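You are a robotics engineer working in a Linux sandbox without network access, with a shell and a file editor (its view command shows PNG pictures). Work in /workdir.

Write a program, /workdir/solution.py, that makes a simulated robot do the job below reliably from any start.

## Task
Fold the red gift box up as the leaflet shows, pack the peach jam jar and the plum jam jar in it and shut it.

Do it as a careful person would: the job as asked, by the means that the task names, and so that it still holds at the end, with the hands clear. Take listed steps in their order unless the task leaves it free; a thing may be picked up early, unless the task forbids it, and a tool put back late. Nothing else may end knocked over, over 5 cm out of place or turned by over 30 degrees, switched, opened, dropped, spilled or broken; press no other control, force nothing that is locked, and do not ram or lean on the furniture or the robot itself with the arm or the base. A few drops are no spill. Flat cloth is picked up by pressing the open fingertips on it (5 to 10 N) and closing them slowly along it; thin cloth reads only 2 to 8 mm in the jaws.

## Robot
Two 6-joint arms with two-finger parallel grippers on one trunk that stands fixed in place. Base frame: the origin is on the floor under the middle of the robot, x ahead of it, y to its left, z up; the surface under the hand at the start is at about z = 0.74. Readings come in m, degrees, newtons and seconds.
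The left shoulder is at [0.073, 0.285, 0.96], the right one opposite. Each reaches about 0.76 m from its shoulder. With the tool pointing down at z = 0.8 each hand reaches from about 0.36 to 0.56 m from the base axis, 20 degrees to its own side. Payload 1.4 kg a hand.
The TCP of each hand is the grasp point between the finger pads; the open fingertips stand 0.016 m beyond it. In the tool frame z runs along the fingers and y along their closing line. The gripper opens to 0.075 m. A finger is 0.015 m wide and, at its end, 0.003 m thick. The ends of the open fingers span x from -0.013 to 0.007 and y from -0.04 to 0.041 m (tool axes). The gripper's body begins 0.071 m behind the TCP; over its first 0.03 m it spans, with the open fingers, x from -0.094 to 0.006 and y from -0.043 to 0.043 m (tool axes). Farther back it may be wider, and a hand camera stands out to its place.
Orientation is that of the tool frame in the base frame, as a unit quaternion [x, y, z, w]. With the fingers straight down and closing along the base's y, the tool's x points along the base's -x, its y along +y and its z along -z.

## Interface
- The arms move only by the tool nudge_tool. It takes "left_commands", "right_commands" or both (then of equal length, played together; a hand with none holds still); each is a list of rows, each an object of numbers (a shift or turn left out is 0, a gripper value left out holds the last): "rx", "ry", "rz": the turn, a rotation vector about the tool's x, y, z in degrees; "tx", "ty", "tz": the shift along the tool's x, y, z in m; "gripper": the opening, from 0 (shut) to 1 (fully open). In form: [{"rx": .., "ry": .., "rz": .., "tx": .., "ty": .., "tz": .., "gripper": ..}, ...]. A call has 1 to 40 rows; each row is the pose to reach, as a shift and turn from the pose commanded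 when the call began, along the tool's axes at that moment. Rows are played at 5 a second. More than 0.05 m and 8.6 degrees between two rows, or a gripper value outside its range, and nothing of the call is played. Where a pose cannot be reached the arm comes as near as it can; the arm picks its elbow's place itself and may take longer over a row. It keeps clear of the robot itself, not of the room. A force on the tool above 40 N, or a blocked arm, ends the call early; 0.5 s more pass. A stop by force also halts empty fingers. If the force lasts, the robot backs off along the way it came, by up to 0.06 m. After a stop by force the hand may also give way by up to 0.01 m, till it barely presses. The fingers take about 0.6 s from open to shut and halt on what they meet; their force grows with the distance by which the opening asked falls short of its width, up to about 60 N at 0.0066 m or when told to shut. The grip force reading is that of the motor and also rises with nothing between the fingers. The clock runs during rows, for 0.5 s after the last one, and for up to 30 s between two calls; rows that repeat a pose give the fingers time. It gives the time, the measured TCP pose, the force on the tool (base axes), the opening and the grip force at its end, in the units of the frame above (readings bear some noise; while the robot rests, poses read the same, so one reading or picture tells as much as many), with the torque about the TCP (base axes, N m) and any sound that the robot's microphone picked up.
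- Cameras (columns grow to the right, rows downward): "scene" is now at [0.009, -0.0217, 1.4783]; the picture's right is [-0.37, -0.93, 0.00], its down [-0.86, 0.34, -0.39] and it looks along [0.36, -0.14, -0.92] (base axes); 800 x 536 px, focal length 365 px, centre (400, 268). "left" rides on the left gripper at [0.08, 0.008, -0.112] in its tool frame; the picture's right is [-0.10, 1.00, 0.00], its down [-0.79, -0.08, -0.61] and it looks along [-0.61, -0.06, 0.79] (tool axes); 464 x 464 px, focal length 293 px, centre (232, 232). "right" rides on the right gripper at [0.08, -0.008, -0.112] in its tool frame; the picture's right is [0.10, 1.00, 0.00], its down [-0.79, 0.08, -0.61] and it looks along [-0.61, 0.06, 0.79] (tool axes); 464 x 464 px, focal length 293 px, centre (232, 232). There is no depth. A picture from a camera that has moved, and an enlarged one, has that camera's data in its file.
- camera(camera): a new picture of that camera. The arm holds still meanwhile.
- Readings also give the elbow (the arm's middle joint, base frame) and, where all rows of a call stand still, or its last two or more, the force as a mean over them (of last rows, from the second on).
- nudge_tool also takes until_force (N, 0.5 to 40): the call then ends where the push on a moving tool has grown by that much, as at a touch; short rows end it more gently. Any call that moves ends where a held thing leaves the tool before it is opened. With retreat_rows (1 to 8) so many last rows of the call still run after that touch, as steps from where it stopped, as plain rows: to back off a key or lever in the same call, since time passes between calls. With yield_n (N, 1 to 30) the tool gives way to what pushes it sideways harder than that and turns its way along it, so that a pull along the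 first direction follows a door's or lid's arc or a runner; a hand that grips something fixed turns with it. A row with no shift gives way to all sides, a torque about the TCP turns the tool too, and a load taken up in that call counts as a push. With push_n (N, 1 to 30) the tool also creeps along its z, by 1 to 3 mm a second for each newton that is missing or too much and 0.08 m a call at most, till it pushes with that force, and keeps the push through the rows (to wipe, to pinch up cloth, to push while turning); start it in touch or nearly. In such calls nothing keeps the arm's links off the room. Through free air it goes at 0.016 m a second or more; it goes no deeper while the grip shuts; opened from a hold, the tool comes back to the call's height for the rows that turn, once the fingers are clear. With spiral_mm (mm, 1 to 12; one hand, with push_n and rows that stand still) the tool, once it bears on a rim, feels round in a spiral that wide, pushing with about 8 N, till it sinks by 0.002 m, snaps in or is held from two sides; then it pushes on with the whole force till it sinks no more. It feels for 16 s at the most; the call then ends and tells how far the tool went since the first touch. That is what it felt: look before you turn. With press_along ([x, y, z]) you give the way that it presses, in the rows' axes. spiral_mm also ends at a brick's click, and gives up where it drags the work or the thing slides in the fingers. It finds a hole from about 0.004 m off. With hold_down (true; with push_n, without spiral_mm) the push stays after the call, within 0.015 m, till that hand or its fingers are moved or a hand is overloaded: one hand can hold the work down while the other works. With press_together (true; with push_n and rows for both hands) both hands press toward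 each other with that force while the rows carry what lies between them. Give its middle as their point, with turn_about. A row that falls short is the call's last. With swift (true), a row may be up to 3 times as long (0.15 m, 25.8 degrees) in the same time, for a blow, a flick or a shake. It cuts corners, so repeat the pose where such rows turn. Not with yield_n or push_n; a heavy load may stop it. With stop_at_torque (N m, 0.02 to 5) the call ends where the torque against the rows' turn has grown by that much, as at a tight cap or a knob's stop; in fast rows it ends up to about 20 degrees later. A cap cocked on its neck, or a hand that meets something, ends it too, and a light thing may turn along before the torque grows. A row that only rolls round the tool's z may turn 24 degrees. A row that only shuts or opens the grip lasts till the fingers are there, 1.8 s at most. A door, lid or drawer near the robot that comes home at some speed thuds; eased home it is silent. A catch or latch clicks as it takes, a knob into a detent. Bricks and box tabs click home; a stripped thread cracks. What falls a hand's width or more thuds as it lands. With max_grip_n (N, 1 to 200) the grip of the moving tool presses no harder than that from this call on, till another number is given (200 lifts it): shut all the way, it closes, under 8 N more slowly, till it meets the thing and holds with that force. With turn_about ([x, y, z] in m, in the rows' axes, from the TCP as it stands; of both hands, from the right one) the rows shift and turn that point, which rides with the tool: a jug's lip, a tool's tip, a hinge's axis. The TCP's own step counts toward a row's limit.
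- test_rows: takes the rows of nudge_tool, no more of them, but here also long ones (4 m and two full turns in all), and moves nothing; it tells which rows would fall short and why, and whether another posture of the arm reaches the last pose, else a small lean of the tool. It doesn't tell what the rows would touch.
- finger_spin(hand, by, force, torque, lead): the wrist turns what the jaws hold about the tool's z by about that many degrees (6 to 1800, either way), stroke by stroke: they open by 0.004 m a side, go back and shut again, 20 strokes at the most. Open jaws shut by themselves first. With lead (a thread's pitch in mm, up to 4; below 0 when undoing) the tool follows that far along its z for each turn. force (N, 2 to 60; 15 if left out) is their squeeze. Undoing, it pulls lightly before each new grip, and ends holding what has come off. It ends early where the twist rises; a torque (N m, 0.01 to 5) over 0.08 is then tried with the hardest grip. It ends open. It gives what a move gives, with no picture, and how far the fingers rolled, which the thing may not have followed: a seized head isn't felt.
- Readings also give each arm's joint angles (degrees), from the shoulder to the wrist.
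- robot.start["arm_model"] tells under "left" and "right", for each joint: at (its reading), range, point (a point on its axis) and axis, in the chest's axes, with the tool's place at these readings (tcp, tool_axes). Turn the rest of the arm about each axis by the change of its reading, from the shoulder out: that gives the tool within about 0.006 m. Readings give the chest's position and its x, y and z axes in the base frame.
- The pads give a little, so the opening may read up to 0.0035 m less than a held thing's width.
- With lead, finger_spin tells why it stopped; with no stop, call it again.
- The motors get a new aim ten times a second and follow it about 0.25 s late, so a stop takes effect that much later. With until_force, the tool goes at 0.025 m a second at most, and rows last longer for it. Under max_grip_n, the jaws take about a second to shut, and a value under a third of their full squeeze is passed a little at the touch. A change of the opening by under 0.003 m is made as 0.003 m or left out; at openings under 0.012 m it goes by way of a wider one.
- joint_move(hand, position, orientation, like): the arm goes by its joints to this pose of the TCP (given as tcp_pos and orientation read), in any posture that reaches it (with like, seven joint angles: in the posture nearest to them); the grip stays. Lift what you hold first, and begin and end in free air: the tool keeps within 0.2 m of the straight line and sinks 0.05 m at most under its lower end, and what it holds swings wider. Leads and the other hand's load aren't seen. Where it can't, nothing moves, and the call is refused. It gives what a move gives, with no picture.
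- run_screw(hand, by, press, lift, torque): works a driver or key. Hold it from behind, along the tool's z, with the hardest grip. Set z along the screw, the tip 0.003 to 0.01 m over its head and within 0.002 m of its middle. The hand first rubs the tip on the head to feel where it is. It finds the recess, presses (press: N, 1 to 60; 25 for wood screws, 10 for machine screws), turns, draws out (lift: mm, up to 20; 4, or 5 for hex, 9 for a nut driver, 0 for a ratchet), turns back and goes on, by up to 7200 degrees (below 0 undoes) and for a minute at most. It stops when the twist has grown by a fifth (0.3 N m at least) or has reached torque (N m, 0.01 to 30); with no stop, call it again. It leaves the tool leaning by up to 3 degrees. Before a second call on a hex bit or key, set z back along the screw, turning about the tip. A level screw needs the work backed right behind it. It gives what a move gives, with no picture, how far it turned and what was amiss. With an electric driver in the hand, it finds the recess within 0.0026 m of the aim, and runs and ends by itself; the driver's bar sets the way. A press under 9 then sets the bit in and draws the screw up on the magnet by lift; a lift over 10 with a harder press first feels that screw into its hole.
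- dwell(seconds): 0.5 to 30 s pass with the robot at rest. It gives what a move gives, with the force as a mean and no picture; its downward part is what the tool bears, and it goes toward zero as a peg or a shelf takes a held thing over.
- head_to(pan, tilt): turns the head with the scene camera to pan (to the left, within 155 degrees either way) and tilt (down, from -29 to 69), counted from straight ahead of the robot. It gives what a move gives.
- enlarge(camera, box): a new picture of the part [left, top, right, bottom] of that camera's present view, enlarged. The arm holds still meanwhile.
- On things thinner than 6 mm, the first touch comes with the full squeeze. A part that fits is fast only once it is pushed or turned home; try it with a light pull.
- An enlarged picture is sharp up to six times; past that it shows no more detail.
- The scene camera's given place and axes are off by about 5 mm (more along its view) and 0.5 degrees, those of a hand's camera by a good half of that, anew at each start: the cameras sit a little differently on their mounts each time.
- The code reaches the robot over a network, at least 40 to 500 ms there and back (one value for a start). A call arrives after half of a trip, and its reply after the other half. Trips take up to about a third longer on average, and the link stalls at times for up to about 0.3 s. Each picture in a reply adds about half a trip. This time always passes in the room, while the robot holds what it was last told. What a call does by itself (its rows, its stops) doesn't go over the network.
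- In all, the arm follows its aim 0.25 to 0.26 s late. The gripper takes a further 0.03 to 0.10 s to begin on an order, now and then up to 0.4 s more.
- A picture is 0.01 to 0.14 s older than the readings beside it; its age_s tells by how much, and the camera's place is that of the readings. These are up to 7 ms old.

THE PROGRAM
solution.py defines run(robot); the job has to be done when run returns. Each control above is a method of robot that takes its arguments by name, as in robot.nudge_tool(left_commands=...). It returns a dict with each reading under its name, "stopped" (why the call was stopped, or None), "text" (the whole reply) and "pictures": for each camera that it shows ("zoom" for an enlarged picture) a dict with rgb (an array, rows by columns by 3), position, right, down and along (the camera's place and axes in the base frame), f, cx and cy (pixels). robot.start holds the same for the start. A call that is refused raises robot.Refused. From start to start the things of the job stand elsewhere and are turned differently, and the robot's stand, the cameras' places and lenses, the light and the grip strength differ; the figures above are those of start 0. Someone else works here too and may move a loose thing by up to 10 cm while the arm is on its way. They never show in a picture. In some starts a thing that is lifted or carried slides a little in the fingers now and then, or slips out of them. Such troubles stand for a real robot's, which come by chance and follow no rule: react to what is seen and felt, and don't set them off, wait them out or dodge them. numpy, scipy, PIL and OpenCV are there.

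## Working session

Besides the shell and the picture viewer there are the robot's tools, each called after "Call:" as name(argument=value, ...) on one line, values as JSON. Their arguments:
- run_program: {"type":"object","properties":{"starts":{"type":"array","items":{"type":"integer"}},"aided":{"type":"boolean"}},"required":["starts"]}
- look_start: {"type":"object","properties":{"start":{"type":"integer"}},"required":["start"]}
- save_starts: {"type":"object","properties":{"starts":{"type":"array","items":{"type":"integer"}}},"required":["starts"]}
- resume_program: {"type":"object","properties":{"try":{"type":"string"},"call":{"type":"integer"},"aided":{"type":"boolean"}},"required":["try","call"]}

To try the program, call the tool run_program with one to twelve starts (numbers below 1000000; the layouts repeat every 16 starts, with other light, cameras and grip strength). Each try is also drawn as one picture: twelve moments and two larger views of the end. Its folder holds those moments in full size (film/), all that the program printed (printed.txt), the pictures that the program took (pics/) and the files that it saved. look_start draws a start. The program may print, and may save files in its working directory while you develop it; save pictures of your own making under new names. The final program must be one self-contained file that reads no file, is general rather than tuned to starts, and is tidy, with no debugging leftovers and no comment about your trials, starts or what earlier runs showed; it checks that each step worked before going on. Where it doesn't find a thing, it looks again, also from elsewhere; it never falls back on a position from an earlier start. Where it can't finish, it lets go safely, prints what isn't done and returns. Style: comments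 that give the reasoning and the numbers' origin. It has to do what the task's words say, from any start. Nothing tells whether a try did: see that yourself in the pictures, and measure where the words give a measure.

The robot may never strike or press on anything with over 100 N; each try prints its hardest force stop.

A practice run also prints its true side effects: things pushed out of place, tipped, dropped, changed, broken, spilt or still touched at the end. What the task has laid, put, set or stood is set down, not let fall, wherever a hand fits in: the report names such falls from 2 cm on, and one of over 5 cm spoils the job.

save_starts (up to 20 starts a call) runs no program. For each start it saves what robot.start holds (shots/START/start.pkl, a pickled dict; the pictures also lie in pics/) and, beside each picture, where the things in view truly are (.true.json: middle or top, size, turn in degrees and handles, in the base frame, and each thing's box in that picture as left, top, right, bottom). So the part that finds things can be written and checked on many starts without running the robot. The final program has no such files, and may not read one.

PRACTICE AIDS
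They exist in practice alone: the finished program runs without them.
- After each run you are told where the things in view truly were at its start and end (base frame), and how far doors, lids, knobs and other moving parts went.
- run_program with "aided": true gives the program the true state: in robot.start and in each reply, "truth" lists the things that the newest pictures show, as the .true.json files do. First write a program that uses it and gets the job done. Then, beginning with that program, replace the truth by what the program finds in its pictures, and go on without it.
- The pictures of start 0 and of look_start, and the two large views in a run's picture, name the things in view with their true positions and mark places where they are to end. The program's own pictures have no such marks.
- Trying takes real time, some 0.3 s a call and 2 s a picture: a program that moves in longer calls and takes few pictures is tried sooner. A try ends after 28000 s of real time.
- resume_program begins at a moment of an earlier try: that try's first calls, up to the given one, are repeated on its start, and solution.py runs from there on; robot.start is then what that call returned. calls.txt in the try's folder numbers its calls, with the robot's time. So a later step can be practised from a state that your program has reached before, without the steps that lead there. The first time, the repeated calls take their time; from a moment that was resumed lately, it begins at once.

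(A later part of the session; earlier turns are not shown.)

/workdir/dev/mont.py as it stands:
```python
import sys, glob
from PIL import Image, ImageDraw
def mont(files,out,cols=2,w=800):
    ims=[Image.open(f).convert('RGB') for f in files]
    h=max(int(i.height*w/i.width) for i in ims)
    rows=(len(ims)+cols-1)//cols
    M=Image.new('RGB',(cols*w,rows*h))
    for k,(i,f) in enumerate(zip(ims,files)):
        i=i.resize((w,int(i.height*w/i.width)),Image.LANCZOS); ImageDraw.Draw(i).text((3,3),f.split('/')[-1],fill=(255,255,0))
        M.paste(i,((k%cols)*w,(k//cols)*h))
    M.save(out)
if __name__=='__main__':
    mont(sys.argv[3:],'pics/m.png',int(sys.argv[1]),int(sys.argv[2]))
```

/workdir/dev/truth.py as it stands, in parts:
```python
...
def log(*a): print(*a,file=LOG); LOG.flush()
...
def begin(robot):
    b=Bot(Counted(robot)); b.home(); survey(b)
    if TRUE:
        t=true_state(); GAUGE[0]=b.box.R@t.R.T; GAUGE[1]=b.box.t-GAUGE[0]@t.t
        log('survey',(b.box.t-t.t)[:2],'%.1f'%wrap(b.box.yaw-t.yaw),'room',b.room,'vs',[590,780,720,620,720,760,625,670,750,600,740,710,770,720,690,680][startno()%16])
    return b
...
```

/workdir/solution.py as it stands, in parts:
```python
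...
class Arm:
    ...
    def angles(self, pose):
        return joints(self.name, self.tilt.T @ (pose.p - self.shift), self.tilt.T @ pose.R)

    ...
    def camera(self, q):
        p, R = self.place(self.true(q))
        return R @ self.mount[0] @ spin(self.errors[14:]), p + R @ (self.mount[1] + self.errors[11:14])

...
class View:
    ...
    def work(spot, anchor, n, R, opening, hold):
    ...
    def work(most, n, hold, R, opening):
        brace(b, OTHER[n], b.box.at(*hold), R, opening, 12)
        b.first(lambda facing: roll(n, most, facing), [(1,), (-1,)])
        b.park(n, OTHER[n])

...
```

View /workdir/pics/m.png

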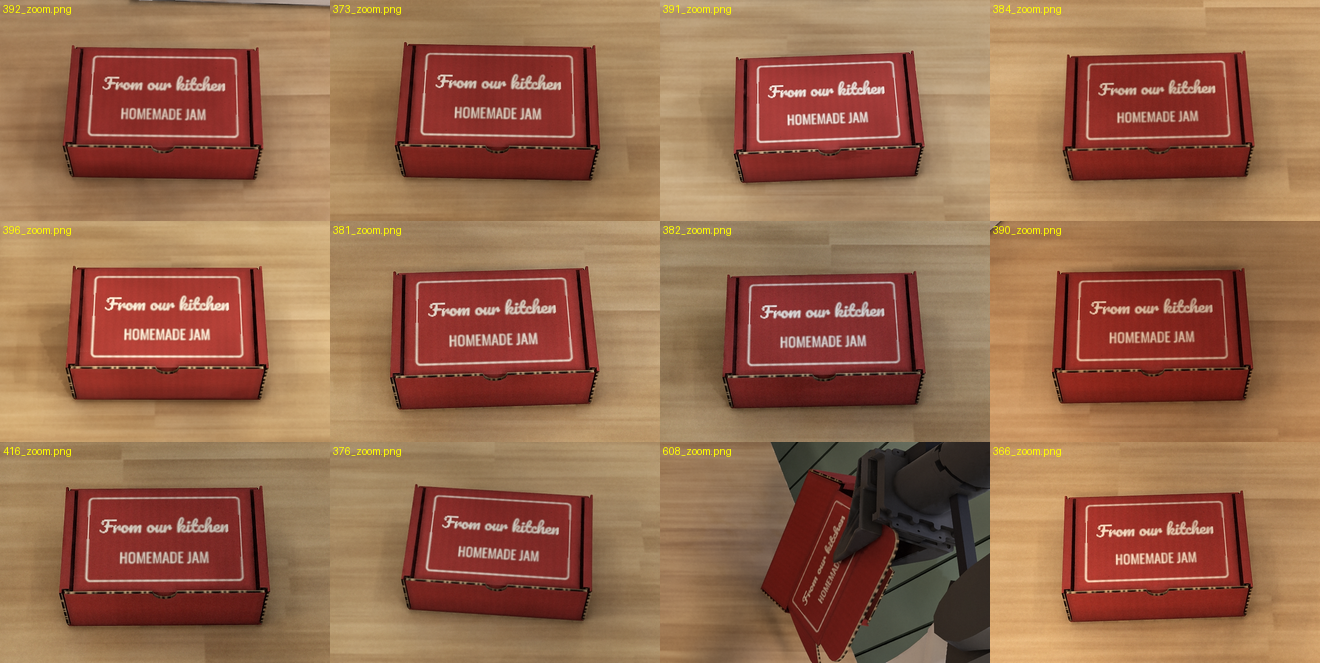

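View /workdir/pics/m_jars.png

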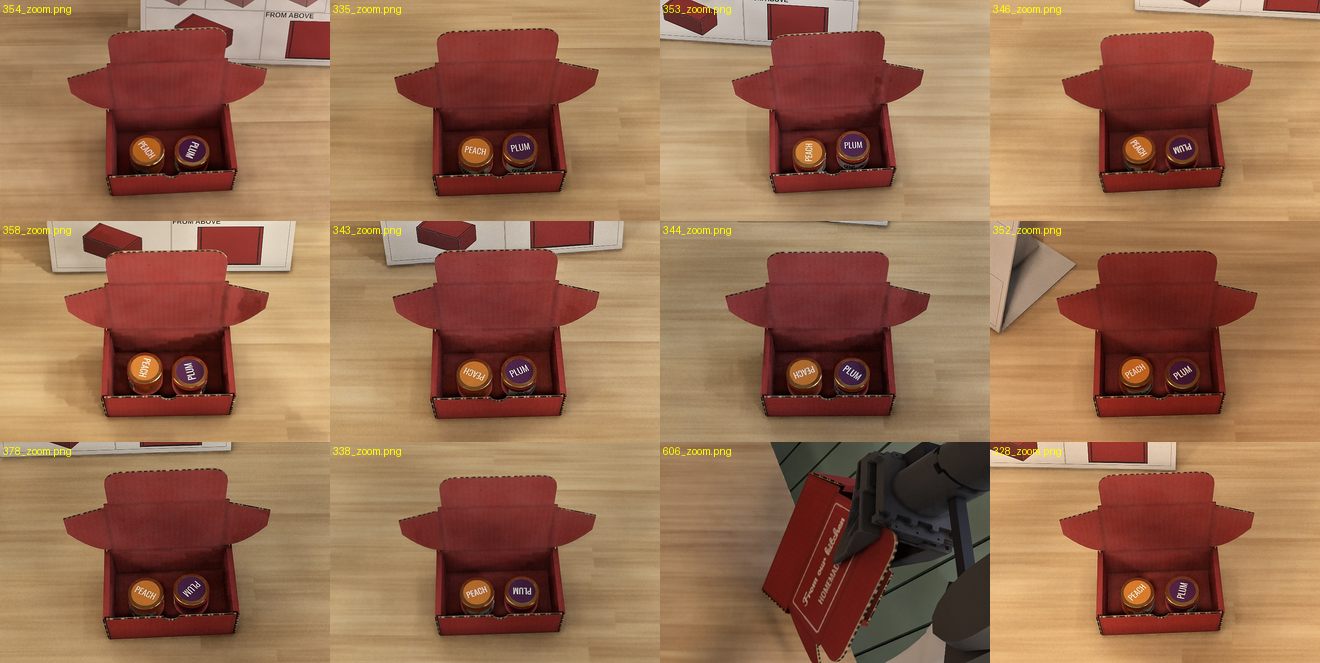

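```bash
cd /workdir; grep -n "^def \|^class " dev/steps.py dev/end.py; cat dev/end.py
```

```text
dev/steps.py:5:def heel(R, opening=0.0):
dev/steps.py:10:def hands_along(direction):
dev/steps.py:15:def stances(n):
dev/steps.py:23:def brace(b, n, spot, R, opening, force=16):
dev/steps.py:32:def unbrace(b, n):
dev/steps.py:37:def braced(b, n, poses, **options):
dev/steps.py:48:def steadied(b, n, poses, share, **options):
dev/steps.py:56:def crease_moment(name, angle):
dev/steps.py:61:def swung(axis, angle):
dev/steps.py:67:def lift_edge(b, n, name, crease, width, camera, pitch, push):
dev/steps.py:96:def fold_over(b, n, name, crease, width, camera, pitch, most, press):
dev/steps.py:140:def astride(box, name, u, v, side, pitch):
dev/steps.py:146:def pinch(b, n, pose, opening=30, depth=45, grip=50, alone=False):
dev/steps.py:159:def unpinch(b, n, opening=26, back=50, up=0):
dev/steps.py:165:def carried(grip, before, after, force=(0, 0, 0), on='floor'):
dev/steps.py:174:def fitted(b, box):
dev/steps.py:180:def lies_at(b, x, yaw):
dev/steps.py:186:def slide(b, x, yaw):
dev/steps.py:210:def shove(b):
dev/steps.py:233:def take_jar(b, n, name, R, height):
dev/steps.py:255:def leave_jar(b, n, down, opening, away):
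dev/steps.py:263:def shift_jar(b, name, n):
dev/steps.py:281:def raise_panel(b, name, places, width, holds, push, most, press):
dev/steps.py:308:def raise_back_ear(b, side):
dev/steps.py:316:def raise_front(b):
dev/steps.py:326:def begin_folding(b):
dev/steps.py:345:def turn_front_ear(b, side):
dev/steps.py:378:def raise_back(b):
dev/steps.py:427:def roll_side(b, n):
dev/steps.py:512:def raise_walls(b):
dev/steps.py:535:def pack_jar(b, name, n):
dev/steps.py:566:def on_face(box, name, u, v, R, opening, finger, force=0.0):
dev/steps.py:573:def fork(box, name, u, v, R, margin, force):
dev/steps.py:582:def from_side(box, n, steep, facing):
dev/steps.py:589:def fold_wings(b, postures):
dev/steps.py:624:def lead_lid(b, names, angle, x, yaw):
dev/steps.py:635:def free_wing(b, n):
dev/steps.py:642:def tuck_in(b, m, pitch, facing, aside):
dev/steps.py:711:def shut_lid(b):
dev/steps.py:757:def let_go(b, n):
dev/steps.py:770:def retreat(b):
dev/steps.py:782:def take_stock(b):
dev/steps.py:792:def next_step(b):
dev/steps.py:827:def work(b):
dev/end.py:3:def undone(b):
dev/end.py:12:def run(robot):


def undone(b):
    """What is missing from the finished box, as it was last seen."""
    box = b.box or Box(np.eye(3), np.zeros(3))
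    return (['the %s wall is not up' % wall for wall in ('front', 'back') if box[wall] < 70]
            + ['the %s wall is not rolled in' % side for side in box.flat_sides()]
            + ['the %s jar is not packed' % name for name in JARS if name not in b.packed]
            + ['the lid is not shut'])


def run(robot):
    b = Bot(robot)
    try:
        b.home()
        survey(b)
        work(b)
        print('Done: the box is folded, holds both jars and is shut.')
    except Exception as error:
        print('Giving up: %s. Not done: %s.' % (error, '; '.join(undone(b))))
        if b.box:
            retreat(b)
```

View /workdir/runs/075_start429/film.png

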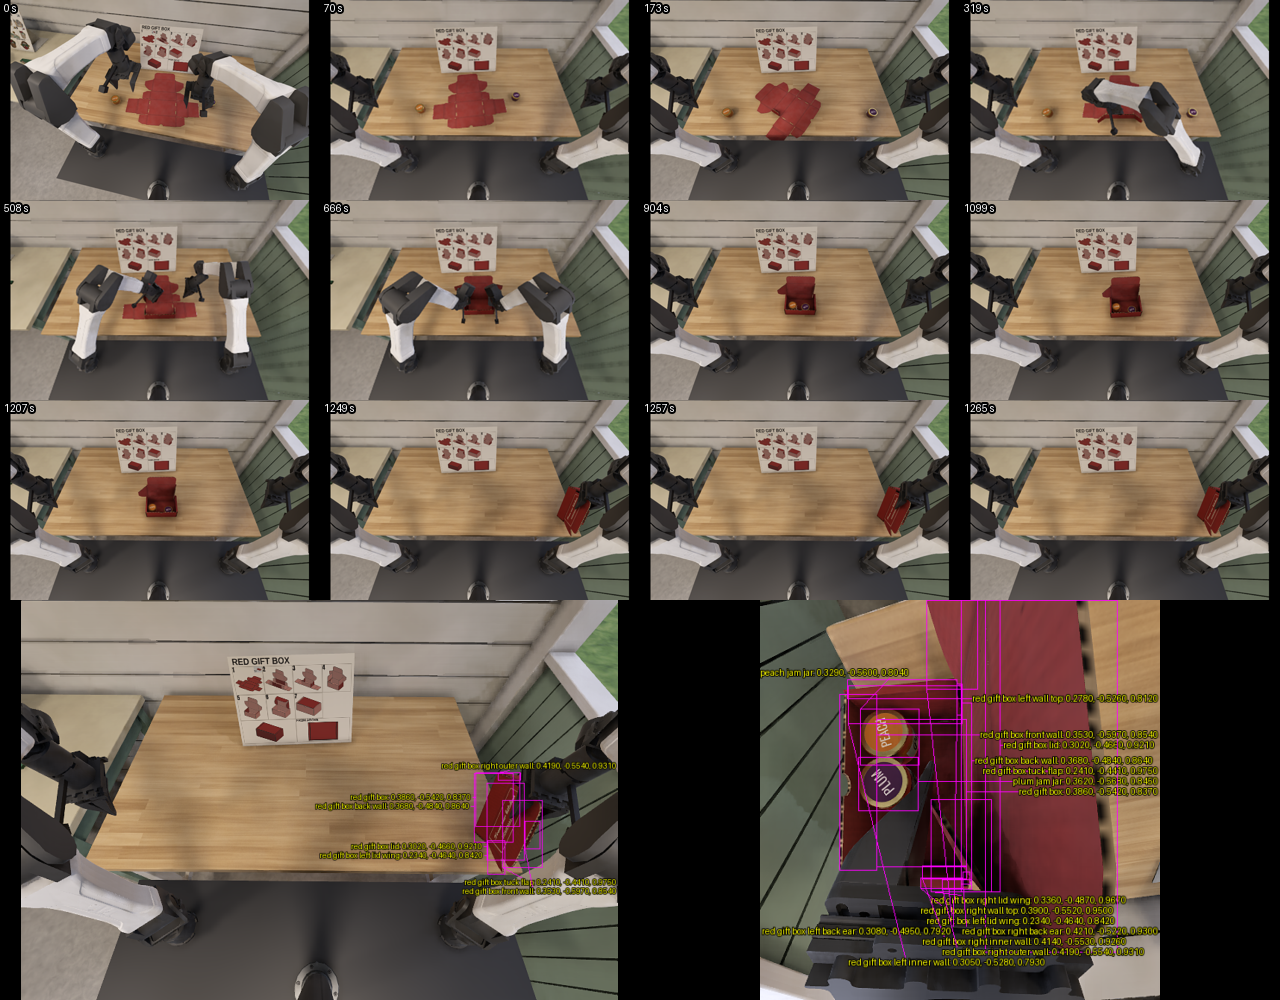

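```bash
cd /workdir; sed -n 138,210p dev/steps.py; sed -n 560,860p dev/steps.py
```

```text
def astride(box, name, u, v, side, pitch):
    """The fingertips at a point of a standing panel, one on each face, the wrist leaning along it."""
    camera = side * cross(Z, level(box.axes(name)[:, 2]))
    return Pose(box.at(u, v, CARD / 2, name), leaning(camera, camera, pitch))


def pinch(b, n, pose, opening=30, depth=45, grip=50, alone=False):
    """Takes a panel by its faces. A box that the other hand doesn't hold may have been moved."""
    b.travel(n, pose.back(depth, opening))
    if alone:
        confirm(b)
    b.go(n, [pose.but(opening=opening)], step=12)
    b.go(n, [pose] * 3, max_grip_n=grip)
    show(b, n, 'pinched')
    if not 0.8 < b.arms[n].width < 12:   # one to three thicknesses, less the pads' give
        raise Failed('the %s hand missed the card' % n)
    b.arms[n].holding = pose


def unpinch(b, n, opening=26, back=50, up=0):
    held, b.arms[n].holding = b.arms[n].aim, None
    b.go(n, [held.but(force=held.force / 2)] + [held.back(0, opening)] * 3 + [held.back(back, opening).but(Z * up)],
         max_grip_n=200)


def carried(grip, before, after, force=(0, 0, 0), on='floor'):
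    """The pose of a hand that holds a panel fast while the box goes from one state to another."""
    (R0, t0), (R1, t1) = ((box.axes(on), box.at(0, 0, 0, on)) for box in (before, after))
    Q = R1 @ R0.T
    return Pose(t1 + Q @ (grip.p - t0), Q @ grip.R, grip.opening, force, after)


# ---------------------------------------------------------------- moving things about

def fitted(b, box):
    """The box moved toward the robot as far as is needed to keep it off the leaflet."""
    over = max(box.corners()[:, 0].max() - (b.room - 10), 0)
    return box.placed(box.t[0] - over, box.t[1], box.yaw)


def lies_at(b, x, yaw):
    """Whether the box is near enough to a place. After a plan has not fitted, it has to be nearer."""
    goal, (shift, angle) = fitted(b, b.box.placed(x, 0, yaw)), (10, 3) if b.unfit % 2 else (25, 8)
    return np.linalg.norm(goal.t - b.box.t) < shift and abs(wrap(yaw - b.box.yaw)) < angle


def slide(b, x, yaw):
    """Slides the box toward a place in front of the robot by a panel that stands, as far as one grip goes."""
    box, goal = b.box, fitted(b, b.box.placed(x, 0, yaw))
    change = np.array([*(goal.t - box.t)[:2], wrap(yaw - box.yaw)])

    def stroke(share, name, u, v, n, side, pitch):
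        grip = astride(box, name, u, v, side, pitch)
        count = int(np.abs(change * share / (25, 25, 6)).max()) + 2
        states = [fitted(b, box.placed(*(np.array([*box.t[:2], box.yaw]) + change * f)))
                  for f in np.linspace(0, share, count + 1)[1:]]
        pinch(b, n, grip, alone=True)
        b.go(n, [carried(grip, box, state) for state in states], step=15, deg=4)
        show(b, n, 'slid')
        unpinch(b, n)
        b.park(n)

    handles = [('front', u, -100) for u in (45, -45) if box['front'] > 70]
    handles += [(side + ' back ear', 118 * s, 88) for side, s in SIDE.items()
                if box[side + ' back ear'] > 70 and not handles]
    b.first(stroke, [(share, *handle, n, side, pitch) for share in (1, 0.6, 0.3) for pitch in (0, 15, -15, 30)
                     for handle in handles for n in hands_along(box.at(*handle[1:], 0, handle[0])) for side in (1, -1)])
    look(b)


def shove(b):
        if not b.parked():
            raise
        shift_jar(b, name, n)
    look(b)


def on_face(box, name, u, v, R, opening, finger, force=0.0):
    """The pose that has one fingertip, the one toward finger, on a panel's outer face."""
    face = box.axes(name)[:, 2]
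    tip = box.at(u, v, 0, name) - face * (5.5 * abs(R[:, 0] @ face) + 1.5 * abs(R[:, 1] @ face))
    return Pose(tip - R[:, 1] * np.sign(R[:, 1] @ finger) * (opening / 2 + 1.5), R, opening, face * force, box)


def fork(box, name, u, v, R, margin, force):
    """One fingertip pushes a flap of the lid; the other one stays a margin behind the lid."""
    inward = box.axes('lid')[:, 2]
    shut = on_face(box, name, u, v, R, 0, inward)
    opening = max(((shut.p - box.at(0, 180, 0, 'lid')) @ inward + margin) / abs(R[:, 1] @ inward), 0)
    pose = on_face(box, name, u, v, R, opening, inward, force)
    return pose.but(force=pose.force - inward * min(pose.force @ inward, 0) * (margin < 3), box=box)


def from_side(box, n, steep, facing):
    """Tool axes for a hand that lies in the lid's plane and points inward and toward its hinge."""
    out, up, inward = (box.axes('lid') * (SIDE[n], 1, 1)).T
    ahead, closing = -out * cosd(steep) - up * sind(steep), inward * facing * SIDE[n]
    return np.c_[cross(closing, ahead), closing, ahead]


def fold_wings(b, postures):
    """Leads wings round their creases and clamps them flat on the lid.

    A single hand needs the other one to hold the lid; two hands steady each other. Where the lid
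    is half down, the fingers go nearer to its tuck, to stay above the side walls.
    """
    box, names = b.box, list(postures)
    inward, start = box.axes('lid')[:, 2], min(box[n + ' wing'] for n in names)
    u, v = (np.interp(box['lid'], (10, 40), place) for place in ((127, 121), (190, 203)))

    def at(n, angle, force=2.6):
        R, state = from_side(box, n, *postures[n]), box.folded({k + ' wing': angle for k in names})
        pose = fork(state, n + ' wing', u * SIDE[n], v, R, np.interp(angle, (105, 135), (16, 0)), force)
        return pose.but(inward * np.interp(angle, (0, 20, 90, 135), (0, 5, 5, 0)), box=state)

    def play(paths, share):
        if len(names) == 1:
            return steadied(b, names[0], paths[names[0]], share, max_grip_n=50)
        b.move(paths, max_grip_n=50)

    for n in names:
        first, off = at(n, start, 0), -box.axes(n + ' wing')[:, 2]
        b.travel(n, first.but(off * 16).back(45))
        b.go(n, [first.but(off * 16), first.but(off * 3)], step=12)
    for part in np.array_split(np.arange(start + 5, 165, 6), 3):
        play({n: [at(n, a) for a in part] for n in names}, 0.8)
        show(b, n, 'wing %.0f' % part[-1])
    flat = box.folded({n + ' wing': 172 for n in names})
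    play({n: [Pose(box.at(40 * SIDE[n], v, 5, 'lid'), b.arms[n].aim.R, 0, box=flat)] * 4 for n in names}, 0)
    for n in names:
        show(b, n, 'wing flat')
        if not b.rehearsing and not 4.5 < b.arms[n].width < 12:   # two thicknesses of card
            raise Failed('the %s wing is not in the jaws' % n)


def lead_lid(b, names, angle, x, yaw):
    """Turns the lid to an angle with the hands that hold it, and slides the box to a place meanwhile."""
    box = b.box
    now = np.array([*box.t[:2], box.yaw, box['lid']])
    change = np.array([x - now[0], -now[1], wrap(yaw - box.yaw), angle - now[3]])
    shares = np.linspace(0, 1, int(np.abs(change / (8, 8, 2, 4)).max()) + 2)[1:]
    states = [box.placed(*place).folded({'lid': a}) for *place, a in now + shares[:, None] * change]
    b.move({n: [carried(b.arms[n].aim, box, state, on='lid') for state in states] for n in names})
    show(b, names[-1], 'led')


def free_wing(b, n):
    """Draws a hand out sideways; the wing springs into the box."""
    loose, out = b.arms[n].aim.but(opening=20, force=(0, 0, 0)), b.box.U * SIDE[n]
    b.go(n, [loose] * 2 + [loose.but(out * 75, box=b.box.folded({n + ' wing': 92}))], step=12, max_grip_n=200)
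    show(b, n, 'wing free')


def tuck_in(b, m, pitch, facing, aside):
    """Folds the tuck, leads it in behind the front wall and presses the lid home.

    The other hand holds the lid till the tuck is folded. The tuck then stands on the wings' ends at
    115 degrees; it needs 108 to pass the wall. This hand keeps it so, with its second finger behind
    the lid, since the other one must let its wing go while that still swings clear of the jars.
    """
    box, n, own = b.box, OTHER[m], b.box.U * SIDE[m]
    R, u, start = turn(box.U, 18) @ leaning(own * facing, own, pitch), aside * SIDE[m], int(box['tuck'])

    def at(angle, force):
        """While the tuck slopes toward its crease, the finger keeps well out on it."""
        return fork(box.folded({'tuck': angle}), 'tuck', u, np.interp(angle, (40, 90), (280, 273)), R, 14, force)

    def forked(lid, margin=1, push=0.5):
        """Far out on the tuck and low on the lid, the fingers' level pushes all but cancel, so the box stays put.

        From 57 degrees on the tuck is inside, and the fingers draw back to keep 12 mm above the wall.
        """
        state, v = box.folded({'lid': lid, 'tuck': 116}), np.interp(lid, (57, 64), (283, 271)) - margin
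        pose = fork(state, 'tuck', u, v, turn(box.U, lid - box['lid'] - 10 + margin) @ R, margin, 0)
        return pose.but(force=box.V * push - Z * (3.5 - push / 2), box=state)

    def pressing(lid, force):
        """One finger on the lid. The hand is nearly upright before it opens, or the other one would catch the wall."""
        v, opening = (np.interp(lid, (65, 72), span) for span in ((192, 200), (48, 66)))
        state = box.folded({'lid': lid, 'tuck': 90 + (90 - lid) * 0.7})
        return on_face(state, 'lid', u, v, turn(box.U, -10) @ R, opening, box.V, force)

    def crease():
        """Starts the fold, which needs 3.9 N at the finger's 46 mm."""
        for force in (4.8, 6.2, 7.6):
            b.go(m, [at(start, 0).but(Z * 4)], step=10)
            steadied(b, m, [at(start, force / 2)] + [at(a, force) for a in range(start + 6, 42, 7)], 1)
            show(b, m, 'tuck 41')
            if b.arms[m].lag[2] > -7:
                return
            steadied(b, m, [at(start, 0).but(Z * 20)], 1)
        raise Failed('the tuck would not bend')

    free_wing(b, m)
    b.travel(m, at(start, 0).but(Z * 30))
    if start < 40:
        crease()
    else:
        b.go(m, [at(start, 0)], step=10)
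    # A tuck that has been folded before yields with little force at first.
    steadied(b, m, [at(a, np.interp(a, (55, 111), (4.6 if start < 40 else 0.5, 4.6))) for a in range(48, 119, 7)]
             + [at(118, 5.5)] * 2, 1)
    show(b, m, 'tuck stop')
    if np.linalg.norm(b.arms[m].lag) > 18:
        raise Failed('the finger has lost the tuck')
    b.creased |= not b.rehearsing
    steadied(b, m, [forked(50, 9, 4.5), forked(52, 6, 4), forked(52, 3, 3)] + [forked(52)] * 2, 1)
    show(b, m, 'forked')
    b.go(n, [b.arms[n].aim.but(force=(0, 0, 0))])
    free_wing(b, n)
    b.go(m, [forked(a) for a in (54, 56, 58, 60, 62, 64)])
    show(b, m, 'tuck in')
    b.go(m, [pressing(65, 3)] * 2)
    show(b, m, 'upright')
    b.go(m, [pressing(a, np.interp(a, (72, 90), (3, 6))) for a in range(69, 91, 3)] + [pressing(90, 10)]
         + [pressing(90, 12)] * 12)
    show(b, m, 'pressed')
    unbrace(b, m)
    show(b, m, 'left')
    b.park()


def shut_lid(b):
    """Folds the wings in, lowers the lid till they are between the side walls, and tucks it in."""
    postures = [(steep, facing) for steep in (30, 40, 20, 50) for facing in (-1, 1)]
    # The hand that holds the lid last turns its fingers' straight edge to the tuck. The slanting one would bar it.
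    holding = [(30, -1), (25, -1), (20, -1), (35, -1), (14, -1)]
    # A half open lid is seen edge on, so the tuck's angle is taken on the safe side: short of where
    # it rests once it has been folded, or else even outward.
    if b.box['lid'] > 15:
        b.box = b.box.folded({'tuck': 42 if b.creased or b.box['tuck'] > 55 else -21})
    else:
        b.box = b.box.folded({'tuck': 0})

    def hold(m, yaw, *posture):
        """The other wrist will be near the end of its roll; each degree that the box is turned spares it two."""
        grip = Pose(b.box.at(66 * SIDE[m], 205, CARD / 2, 'lid'), from_side(b.box, m, *posture))
        pinch(b, m, grip, 36, 70, alone=True)
        lead_lid(b, [m], b.box['lid'], BOX_X, -90 - yaw * SIDE[m])
        b.first(first_wing, [(m, posture) for posture in holding])

    def first_wing(m, posture):
        fold_wings(b, {OTHER[m]: posture})
        unpinch(b, m, 32, 85)
        b.first(last_wings, [(m, {m: posture}) for posture in postures])

    def last_wings(m, hands):
        fold_wings(b, hands)
        lead_lid(b, list(SIDE), 47, LID_X, -90 - 2 * SIDE[m])
        b.first(tuck_in, [(b, m, pitch, facing, aside)
                          for aside in (26, 42) for pitch in (15, 25, 0) for facing in (1, -1)])

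    flat = [m for m in SIDE if b.box[m + ' wing'] < 25]
    if flat:
        b.first(hold, [(m, yaw, steep, facing)
                       for steep in (45, 35) for facing in (-1, 1) for yaw in (3, 6, 0) for m in flat])
    else:
        b.first(last_wings, [(m, {m: one, OTHER[m]: other}) for other in holding for one in postures for m in SIDE])
    look(b, 'lid', 'tuck', 'left wing', 'right wing')


# ---------------------------------------------------------------- the whole job

# The floor's middle, where both hands reach all panels: flat, with its walls up, and with its lid half down.
WORK_X, BOX_X, LID_X = 385, 403, 440
JARS = ('peach', 'plum')


def let_go(b, n):
    """Frees a hand from whatever it touches. A jar is first put back where it was taken."""
    arm = b.arms[n]
    grip, arm.holding = arm.holding, None
    if grip and arm.width > 40:
        b.go(n, [arm.aim.but(force=(0, 0, 0)), grip.but(Z * max(arm.p[2] - grip.p[2], 14))], touch=HAND)
        leave_jar(b, n, grip, 75, Z * 60)
    elif np.linalg.norm(arm.p - PARK[n].p) > 40:
        loose = Pose(arm.p, arm.R, min(arm.width + 40, 75))
        b.first(lambda away: b.go(n, [loose] * 3 + [away], step=12, touch=HAND, max_grip_n=200),
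                [(loose.back(80),), (loose.back(45).but(Z * 35),), (loose.but(Z * 70),), (loose.back(40),)])


def retreat(b):
    """Brings both hands clear of the work after a step has gone wrong."""
    for n in sorted(SIDE, key=lambda n: b.arms[n].holding is not None):
        for move in (let_go, Bot.park):
            try:
                move(b, n)
            except (Unfit, Failed, b.robot.Refused) as error:
                print('    the %s hand could not be led away: %s' % (n, error))
                trouble(b, 'retreat', error)
    b.home()


def take_stock(b):
    """Finds the jars that are not in the box yet."""
    find_jars(b, [name for name in JARS if name not in b.packed])
    for name, place in b.jars.items():
        u, v, _ = b.box.R.T @ (place - b.box.t)
        if abs(u) < 65 and abs(v) < 35 and not b.box.flat_sides():
            b.packed[name] = u
    b.jars = {name: place for name, place in b.jars.items() if name not in b.packed}


def next_step(b):
    """The first thing that is still to be done, and its arguments, judged from what has been seen."""
    box, shots = b.box, min(len(arm.shots) for arm in b.arms.values())
    flat = box.flat_sides()
    middle = sum(b.jars.values()) / 2 if len(b.jars) == 2 else 0   # of two jars, each hand takes one
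    hands = {name: hands_along(place - middle)[0] for name, place in b.jars.items()}
    if not b.jars and box['lid'] > 85:   # a lid whose tuck isn't in springs back to under 70 degrees
        return None
    if shots < 6:
        return calibrate, POSTURES, 20
    for name, place in b.jars.items():
        if flat and (abs(place[1]) < 420 or place[0] < 320):
            return shift_jar, name, hands[name]
    if box['front'] < 75:
        return begin_folding,
    front_ears = [side for side in flat if box[side + ' front ear'] < 82]
    # With the leaflet near, the front wall is so close to the robot that each ear is turned away first.
    yaw = -90 + 45 * SIDE[front_ears[0]] if front_ears and b.room < 640 else -90
    x = WORK_X if box['back'] < 20 else BOX_X
    if not lies_at(b, x, yaw) and box['floor'] < 10 and box['lid'] < 20:
        return slide, x, yaw
    if not b.tries[calibrate, POSTURES[1::2], 4]:   # once more, now that the blank lies where the fine work is done
        return calibrate, POSTURES[1::2], 4
    if front_ears:
        return turn_front_ear, front_ears[0]
    for side in flat:
        if box[side + ' back ear'] < 83 - 5 * b.tries[raise_back_ear, side]:
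            return raise_back_ear, side
    if flat:
        return raise_walls,
    for name in b.jars:
        return pack_jar, name, hands[name]
    return shut_lid,


def work(b):
    """Looks, does the next step, and looks again, till the box is shut."""
    while True:
        take_stock(b)
        step = next_step(b)
        checkpoint(b, step)
        if step is None:
            return
        title = ' '.join([*step[0].__name__.split('_'), *(word for word in step[1:] if isinstance(word, str))])
        b.tries[step] += 1
        if b.tries[step] > 12:
            raise Failed('"%s" keeps failing' % title)
        print(title)
        # The balls are a little larger than the hand; where nothing fits, that allowance is given up.
        b.margin = -min(2 * b.unfit, 6)
        try:
            step[0](b, *step[1:])
            b.unfit, b.alarms = 0, []
        except (Unfit, Failed, Moved, b.robot.Refused) as error:
            print('    broken off:', error)
            trouble(b, step[0].__name__, error)
            b.unfit += isinstance(error, Unfit)
            retreat(b)
            look(b, *loose_panels(b.box))
```

```bash
cd /workdir; sed -n 285,345p runs/075_start429/calls.txt | cut -c1-200; echo ...; sed -n 525,572p runs/075_start429/calls.txt | cut -c1-160; ls runs/075_start429/pics | grep png | tr '\n' ' ' | tail -c 1800
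```

```text
285 659.6 s nudge_tool
286 661.8 s nudge_tool
287 663.2 s nudge_tool
288 665.6 s nudge_tool
289 667.4 s nudge_tool
290 669.0 s nudge_tool
291 671.0 s nudge_tool
292 672.4 s nudge_tool
293 673.8 s nudge_tool
294 675.0 s nudge_tool
295 676.4 s nudge_tool
296 677.8 s nudge_tool
297 679.2 s nudge_tool
298 681.6 s nudge_tool
299 683.4 s nudge_tool
300 686.0 s nudge_tool
301 688.8 s nudge_tool
302 692.5 s nudge_tool
303 696.4 s nudge_tool
304 696.5 s enlarge
305 697.2 s camera
306 700.1 s nudge_tool
307 700.2 s camera
308 702.1 s nudge_tool
309 704.5 s nudge_tool
310 704.5 s enlarge
311 708.2 s nudge_tool
312 711.8 s nudge_tool
313 711.9 s enlarge
314 715.0 s nudge_tool
315 717.2 s nudge_tool
316 721.4 s nudge_tool
317 721.4 s enlarge
318 721.8 s camera
319 725.0 s nudge_tool
320 725.0 s camera
321 726.9 s nudge_tool
322 728.9 s nudge_tool
323 729.0 s enlarge
324 733.1 s nudge_tool
325 736.7 s nudge_tool
326 736.8 s enlarge
327 739.9 s nudge_tool
328 742.1 s nudge_tool
329 746.5 s nudge_tool
330 746.6 s enlarge
331 747.0 s camera
332 752.2 s nudge_tool
333 752.2 s enlarge
334 754.3 s nudge_tool
335 755.7 s nudge_tool
336 756.7 s nudge_tool
337 761.6 s nudge_tool
338 763.4 s nudge_tool
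339 766.0 s nudge_tool
340 768.5 s nudge_tool
341 770.9 s nudge_tool
342 772.3 s nudge_tool
343 774.9 s nudge_tool
344 781.7 s nudge_tool
345 783.5 s nudge_tool
...
525 1188.8 s nudge_tool
526 1190.2 s nudge_tool
527 1192.8 s nudge_tool
528 1196.7 s nudge_tool
529 1199.5 s nudge_tool
530 1203.6 s nudge_tool
531 1204.4 s joint_move
532 1205.2 s joint_move
533 1205.3 s enlarge
534 1207.2 s camera
535 1212.4 s nudge_tool
536 1214.2 s nudge_tool
537 1218.9 s nudge_tool
538 1220.8 s nudge_tool
539 1223.0 s nudge_tool
540 1225.1 s nudge_tool
541 1227.1 s nudge_tool
542 1228.5 s nudge_tool
543 1231.2 s nudge_tool
544 1235.3 s nudge_tool
545 1238.0 s nudge_tool
546 1242.1 s nudge_tool
547 1242.9 s joint_move
548 1243.7 s joint_move
549 1243.8 s enlarge
550 1245.3 s camera
551 1245.7 s enlarge
552 1247.2 s camera
553 1247.5 s enlarge
554 1249.0 s camera
555 1249.3 s camera
556 1250.2 s joint_move
557 1251.0 s joint_move
558 1251.1 s enlarge
559 1252.8 s camera
560 1253.1 s enlarge
561 1254.8 s camera
562 1255.0 s enlarge
563 1256.6 s camera
564 1256.9 s camera
565 1257.8 s joint_move
566 1258.7 s joint_move
567 1258.7 s enlarge
568 1260.4 s enlarge
569 1262.1 s enlarge
570 1263.8 s camera
571 1264.6 s joint_move
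572 1265.4 s joint_move
ng 022_left.png 024_left.png 027_left.png 029_zoom.png 032_right.png 034_right.png 037_right.png 039_right.png 042_right.png 044_right.png 047_right.png 049_right.png 052_zoom.png 053_scene.png 055_left.png 064_scene.png 066_right.png 075_scene.png 078_zoom.png 099_zoom.png 100_scene.png 102_zoom.png 109_zoom.png 110_scene.png 113_zoom.png 120_zoom.png 121_scene.png 123_zoom.png 147_zoom.png 148_scene.png 150_zoom.png 157_zoom.png 158_scene.png 160_left.png 162_left.png 164_left.png 167_left.png 169_zoom.png 171_right.png 173_right.png 176_right.png 178_right.png 180_zoom.png 181_scene.png 183_zoom.png 195_zoom.png 196_scene.png 198_zoom.png 210_zoom.png 211_scene.png 213_zoom.png 225_zoom.png 226_scene.png 228_zoom.png 240_zoom.png 241_scene.png 243_zoom.png 260_zoom.png 261_scene.png 263_zoom.png 275_zoom.png 276_scene.png 278_zoom.png 283_zoom.png 291_zoom.png 315_zoom.png 342_zoom.png 343_scene.png 345_left.png 348_zoom.png 351_zoom.png 355_zoom.png 356_scene.png 358_right.png 361_zoom.png 364_zoom.png 368_zoom.png 369_scene.png 371_zoom.png 395_zoom.png 396_scene.png 411_zoom.png 412_scene.png 427_zoom.png 428_zoom.png 429_scene.png 431_zoom.png 437_zoom.png 438_scene.png 453_zoom.png 454_zoom.png 455_scene.png 457_zoom.png 463_zoom.png 464_scene.png 479_zoom.png 480_zoom.png 481_scene.png 483_zoom.png 489_zoom.png 490_scene.png 505_zoom.png 506_scene.png 521_zoom.png 522_scene.png 524_zoom.png 530_zoom.png 531_scene.png 546_zoom.png 547_zoom.png 548_scene.png 550_zoom.png 556_zoom.png 557_scene.png 572_zoom.png 573_scene.png 588_zoom.png 589_scene.png 590_zoom.png 591_scene.png 592_zoom.png 593_scene.png 594_scene.png 597_zoom.png 598_scene.png 599_zoom.png 600_scene.png 601_zoom.png 602_scene.png 603_scene.png 606_zoom.png 607_zoom.png 608_zoom.png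 609_scene.png 
```

```bash
cd /workdir; P=runs/075_start429/pics; python3 dev/mont.py 4 400 $P/368_zoom.png $P/371_zoom.png $P/395_zoom.png $P/411_zoom.png $P/427_zoom.png $P/437_zoom.png $P/453_zoom.png $P/463_zoom.png $P/505_zoom.png $P/546_zoom.png $P/572_zoom.png $P/556_zoom.png; sed -n 345,412p runs/075_start429/calls.txt | tr '\n' ';'
```

```text
345 783.5 s nudge_tool;346 786.1 s nudge_tool;347 788.5 s nudge_tool;348 790.9 s nudge_tool;349 792.3 s nudge_tool;350 794.9 s nudge_tool;351 800.4 s nudge_tool;352 803.0 s nudge_tool;353 806.7 s nudge_tool;354 807.5 s joint_move;355 808.3 s joint_move;356 808.4 s enlarge;357 810.6 s camera;358 814.8 s nudge_tool;359 816.6 s nudge_tool;360 820.4 s nudge_tool;361 822.2 s nudge_tool;362 824.5 s nudge_tool;363 826.7 s nudge_tool;364 828.7 s nudge_tool;365 830.1 s nudge_tool;366 832.7 s nudge_tool;367 836.6 s nudge_tool;368 839.2 s nudge_tool;369 843.1 s nudge_tool;370 843.9 s joint_move;371 844.7 s joint_move;372 844.8 s enlarge;373 847.0 s camera;374 851.5 s nudge_tool;375 853.3 s nudge_tool;376 857.2 s nudge_tool;377 859.2 s nudge_tool;378 861.9 s nudge_tool;379 864.0 s nudge_tool;380 866.0 s nudge_tool;381 867.4 s nudge_tool;382 870.0 s nudge_tool;383 874.1 s nudge_tool;384 876.7 s nudge_tool;385 880.6 s nudge_tool;386 881.4 s joint_move;387 882.2 s joint_move;388 882.3 s enlarge;389 884.4 s enlarge;390 886.6 s camera;391 891.2 s nudge_tool;392 891.2 s enlarge;393 892.9 s nudge_tool;394 894.3 s nudge_tool;395 897.0 s nudge_tool;396 899.2 s nudge_tool;397 903.7 s nudge_tool;398 903.8 s enlarge;399 904.2 s camera;400 908.8 s nudge_tool;401 910.6 s nudge_tool;402 914.1 s nudge_tool;403 915.9 s nudge_tool;404 918.6 s nudge_tool;405 920.6 s nudge_tool;406 923.2 s nudge_tool;407 924.6 s nudge_tool;408 927.2 s nudge_tool;409 931.1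 s nudge_tool;410 933.7 s nudge_tool;411 937.6 s nudge_tool;412 938.4 s joint_move;
```

View /workdir/pics/m.png

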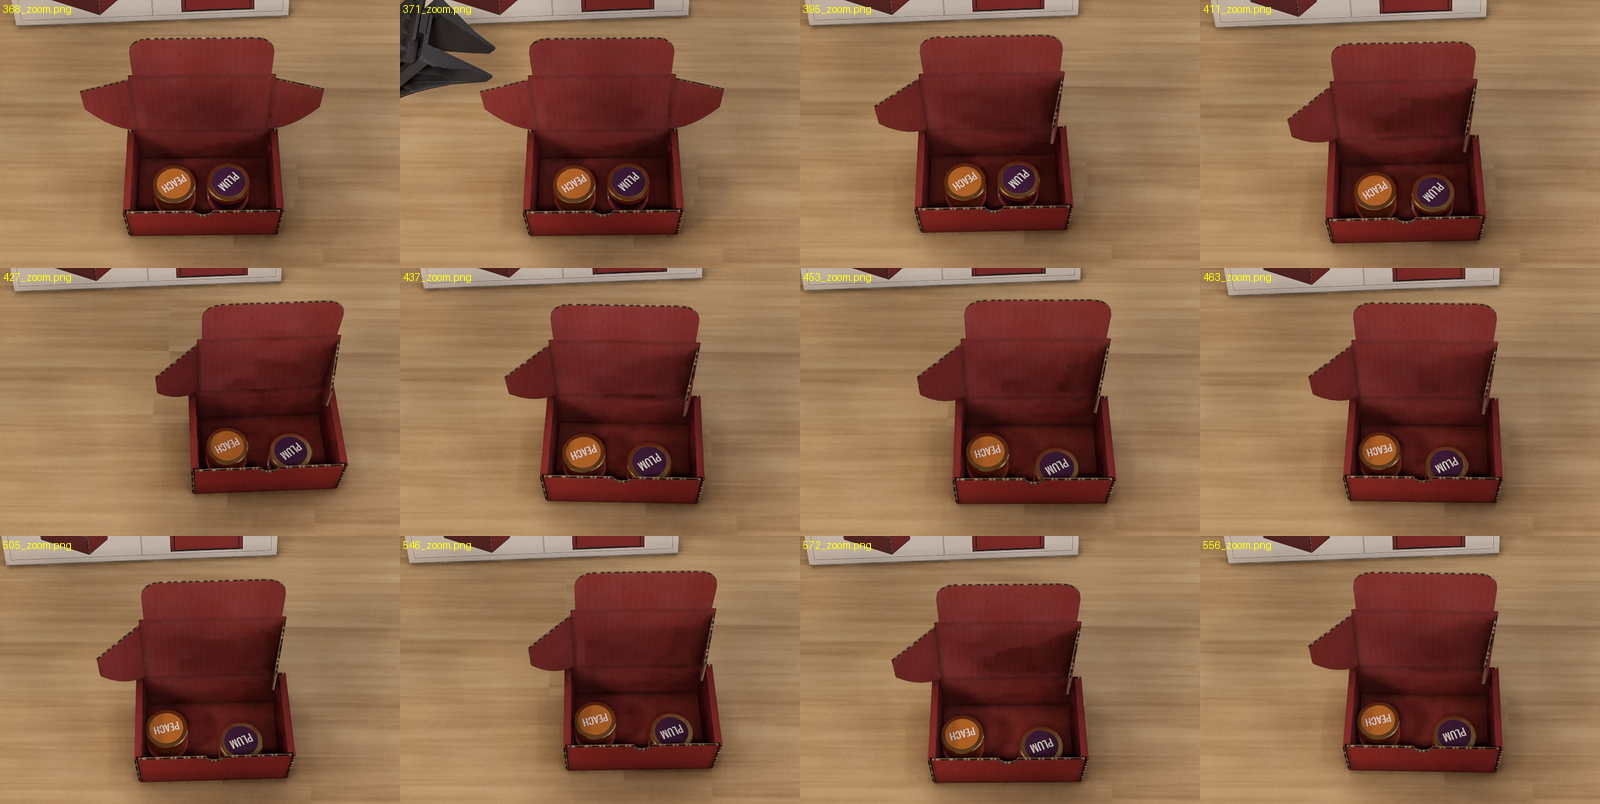

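```bash
cd /workdir; cat dev/mk.sh; cat dev/r1.py; cat dev/truth.py; cat dev/lidlog.sh
```

```text
#!/bin/bash
cd /workdir; cat dev/core.py dev/sight.py dev/truth.py dev/steps.py dev/$1.py > solution.py


def main(robot):
    t = robot.start['t']
    if startno() == 311 and 745 < t < 760:
        b = resume(robot, '070_start311', 330)
    else:
        b = resume(robot, *{311: ('066_start311', 293), 312: ('066_start312', 317), 131: ('062_start131', 327), 134: ('062_start134', 306)}[startno()])
    b.tries[shut_lid, ] = 11
    work(b)


# ---------------------------------------------------------------- DEV: truth and log
import os, time, pickle, traceback
np.set_printoptions(precision=1, suppress=True, linewidth=200)
LOG=open('log.txt','w'); DRY=False; TRUE={}; ANG={}; FRESH=set(); GAUGE=[np.eye(3),np.zeros(3)]; OVERRIDE=False; CNT=Counter()
def log(*a): print(*a,file=LOG); LOG.flush()
def dump(kind,d):
    CNT[kind]+=1; os.makedirs('data',exist_ok=True); pickle.dump(d,open('data/%s%03d.pkl'%(kind,CNT[kind]),'wb'))
def trace(b,step,option,why):
    if 'travel' in step.__qualname__ or ('shoot' in step.__qualname__ and not DRY): return
    if not why or (DRY and not b.rehearsing): log('   no' if why else 'FIT',step.__qualname__.replace('.<locals>',''),[o if isinstance(o,(str,dict)) else np.round(o[:,2] if np.ndim(o)==2 else o,2).tolist() if isinstance(o,(int,float,tuple,np.ndarray,np.number)) else '.' for o in option],why or '')
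def spy(b,r):
    extra=[l for l in r.get('text','').split('\n') if l and not l.startswith(('left_','right_','chest','head','t:','left joints','right joints','stops so far'))]
    if extra and 'nudge' not in extra[0] and not r.get('pictures'): log('  TEXT',extra)
def absorb(r):
    FRESH.clear()
    for t in r.get('truth',[]):
        k=t['name'].replace('red gift box ',''); TRUE[k]=t
        if 'now' in t:
            k=k.replace('wall top','top').replace(' wall','').replace('lid wing','wing').replace(' flap',''); ANG[k]=t['now']; FRESH.add(k)
def ab(k): return ''.join(w[0] for w in k.split()).upper() if ' ' in k else k
def angles(): return ' '.join('%s=%.0f'%(ab(k),ANG[k]) for k in sorted(FRESH) if abs(ANG[k])>1.6)
def gauged(t): p=GAUGE[0]@(np.array(t['centre'])*1000)+GAUGE[1]; p[2]=TABLE; return p
def true_state():
    t=TRUE['red gift box']; box=Box(GAUGE[0]@turn(Z,t['yaw']),gauged(t)).folded(ANG)
    if 8<t.get('tilt',0)<40 and abs(t['tilt']-box['back'])<6: box=box.folded({'floor':t['tilt']}); box=Box(box.R,box.t-(box.at(0,0,1.5)-box.t)*(1,1,0),box.angles)
    return box
def show(b,n,tag=''):
    if b.rehearsing or DRY: return
    a=b.arms[n]; L=b.box.R.T; tail=''
    if TRUE: t=true_state(); tail='| %s | box %s %d %s'%(angles(),(L@(t.t-b.box.t))[:2].round(0),round(wrap(t.yaw-b.box.yaw)),TRUE['red gift box']['tilt'])
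    log(tag,n[0],'t%.0f'%b.reply['t'],'tip',L@(a.p-b.box.t),'err',L@(a.p-a.aim.p),'F',L@a.force,'w%.1f/%.0f'%(a.width,b.reply[n+'_grip_force']),tail)
def shot(b,n,view,seen,found):
    a=b.arms[n]; log('shot',n[0],'found %d/%d'%(found.sum(),len(found)),'off',(seen.t+seen.R@seen.R.T@(a.p-seen.t)*0+seen.R@b.box.R.T@(a.p-b.box.t)-a.p),rotvec(seen.R@b.box.R.T),'lag',a.q-a.command,'dp',a.p-a.aim.p)
    dump('sag',(n,a.q,a.command))
def jarlog(b,name,place,plain):
    log('jar seen',name,'%.2f'%plain,'vs scene',(place-b.jars[name])[:2],'vs truth',(place-gauged(TRUE[name+' jam jar']))[:2] if TRUE else '')
def trouble(b,where,e):
    if not DRY and where!='retreat': b.robot.enlarge(camera='scene',box=[220,110,580,420]); log('PIC',b.robot.n,angles())
    log('TROUBLE',where,repr(e),'t%.0f'%b.reply['t'],[(f.name,f.lineno) for f in traceback.extract_tb(e.__traceback__) if f.name not in('first','work','go','<lambda>')][-5:])
_track=track
def track(view,box,doubtful):
    got,share=_track(view,box,doubtful); caller=traceback.extract_stack()[-2].name
    est=' '.join('%s=%.0f'%(ab(k),got[k]) for k in PANEL if abs(got[k])>2.5)
    if not TRUE: log('see',caller,'%.2f'%share,got.t[:2],'%.1f'%got.yaw,est); t=None
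    else:
        t=true_state(); d={k:got[k]-t[k] for k in FRESH}; worst={ab(k):round(v) for k,v in d.items() if abs(v)>2.5}
        bad=got.apart(t)>5 or (caller=='look' and any(abs(v)>7+5*('ear' in k) for k,v in d.items() if 'top' not in k and 'inner' not in k))
        log('SEE-BAD' if bad else 'see',caller,CNT['look']+1,'%.2f'%share,(got.t-t.t)[:2],'%.1f'%wrap(got.yaw-t.yaw),worst or '')
        if bad and OVERRIDE: got,share=got.placed(*t.t[:2],t.yaw).folded({k:t[k] for k in [*FRESH,'floor']}),1
    dump('look',dict(pic=dict(LAST[0],rgb=cv2.imencode('.png',LAST[0]['rgb'])[1]),R=view.R,eye=view.eye,free=cv2.imencode('.png',np.uint8(view.free))[1],prior=(box.R,box.t,box.angles),doubtful=doubtful,true=t and (t.R,t.t,t.angles),fresh=set(FRESH),caller=caller))
    return got,share
LAST=[None]
class Counted:
    def __init__(s,robot,n=0): s._r,s.n,s.start=robot,n,robot.start; s.Refused=getattr(robot,'Refused',KeyError); absorb(robot.start)
    def __getattr__(s,k):
        def f(**kw):
            r=getattr(s._r,k)(**kw); s.n+=1; absorb(r or {})
            if r and r.get('pictures'): LAST[0]=list(r['pictures'].values())[-1]
            return r
        return f
def startno(): return int(os.getcwd().split('start')[-1]) if 'start' in os.getcwd() else int(os.environ.get('ST',2))
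def checkpoint(b,step):
    tag=step if isinstance(step,str) else step[0].__name__+''.join('_'+a for a in step[1:] if isinstance(a,str)) if step else 'done'
    est=' '.join('%s=%.0f'%(ab(k),b.box[k]) for k in PANEL if abs(b.box[k])>2.5)
    if DRY: return log('--',tag,b.box.t[:2].round(0),round(b.box.yaw),est)
    def flat(v): return ('Pose',dict(vars(v),box=None)) if isinstance(v,Pose) else ('Box',v.R,v.t,v.angles) if isinstance(v,Box) else v
    d={k:v for k,v in vars(b).items() if k not in('robot','reply','arms','box','overview','tries')}
    arms={n:dict({k:flat(v) for k,v in vars(a).items()},shots=[tuple(map(flat,s)) for s in a.shots]) for n,a in b.arms.items()}
    tries={(k[0].__name__,*k[1:]):v for k,v in b.tries.items()}; o=b.overview
    os.makedirs('ck',exist_ok=True); pickle.dump((d,arms,flat(b.box),tries,(o.R,o.eye),b.robot.n,TRUE,ANG,GAUGE),open(f'ck/{b.robot.n}.pkl','wb'))
    log('==',tag,'call',b.robot.n,'t%.0f'%b.reply['t'],'cpu%.0f'%time.process_time(),b.box.t[:2].round(0),round(b.box.yaw),est,'| jars',{k:(p-gauged(TRUE[k+' jam jar']))[:2].round(0).tolist() for k,p in b.jars.items() if np.linalg.norm(p-gauged(TRUE[k+' jam jar']))>3.5} if TRUE else '',{k:round(v) for k,v in b.packed.items()} or '')
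def resume(robot,run,call):
    d,arms,box,tries,frame,n,t,a,g=pickle.load(open(f'/workdir/runs/{run}/ck/{call}.pkl','rb'))
    def un(v): return Pose(**v[1]) if isinstance(v,tuple) and isinstance(v[0],str) and v[0]=='Pose' else Box(*v[1:]) if isinstance(v,tuple) and isinstance(v[0],str) and v[0]=='Box' else v
    b=Bot.__new__(Bot); b.unfit=0; b.creased=False; b.alarms=[]; vars(b).update(d); b.robot,b.reply,b.box=Counted(robot,n),robot.start,un(box); TRUE.update(t); ANG.update(a); GAUGE[:]=g; b.arms={}
    for k,st in arms.items(): b.arms[k]=Arm.__new__(Arm); vars(b.arms[k]).update({x:un(v) for x,v in st.items() if x!='shots'},shots=[tuple(map(un,s)) for s in st['shots']])
    b.tries=Counter({(globals()[k[0]],*k[1:]):v for k,v in tries.items() if k[0] in globals()})
    class F: R,eye=frame
    b.overview=F
    if not DRY: scene_view(b)
    return b
def begin(robot):
    b=Bot(Counted(robot)); b.home(); survey(b)
    if TRUE:
        t=true_state(); GAUGE[0]=b.box.R@t.R.T; GAUGE[1]=b.box.t-GAUGE[0]@t.t
        log('survey',(b.box.t-t.t)[:2],'%.1f'%wrap(b.box.yaw-t.yaw),'room',b.room,'vs',[590,780,720,620,720,760,625,670,750,600,740,710,770,720,690,680][startno()%16])
    return b
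def run(robot):
    if DRY: return main(robot)
    try: main(robot)
    except Exception as e:
        log('ERROR',repr(e),[(f.name,f.lineno) for f in traceback.extract_tb(e.__traceback__) if f.name!='first'])
        robot.camera(camera='scene')
#!/bin/bash
grep -A${2:-14} "^led r\|^FIT tuck_in" $1/log.txt | sed -E 's/(back|front|L[FB]E|R[FB]E|[LR][OIT])=[0-9-]+ //g' | cut -c1-190
```

```bash
cd /workdir; cat dev/all.py; cat > dev/a429.py <<'EOF'


_show = show
def show(b, n, tag=''):
    _show(b, n, tag)
    if not b.rehearsing and not DRY and tag.startswith('wing') and tag != 'wing free':
        b.robot.enlarge(camera='scene', box=[280, 110, 520, 330]); b.robot.camera(camera=n); log('PIC', b.robot.n, angles())


def main(robot):
    b = begin(robot)
    b.tries[shut_lid, ] = 10
    work(b)
EOF
dev/mk.sh a429; python3 -m py_compile solution.py && echo ok
```

```text
def main(robot):
    work(begin(robot))
ok
```

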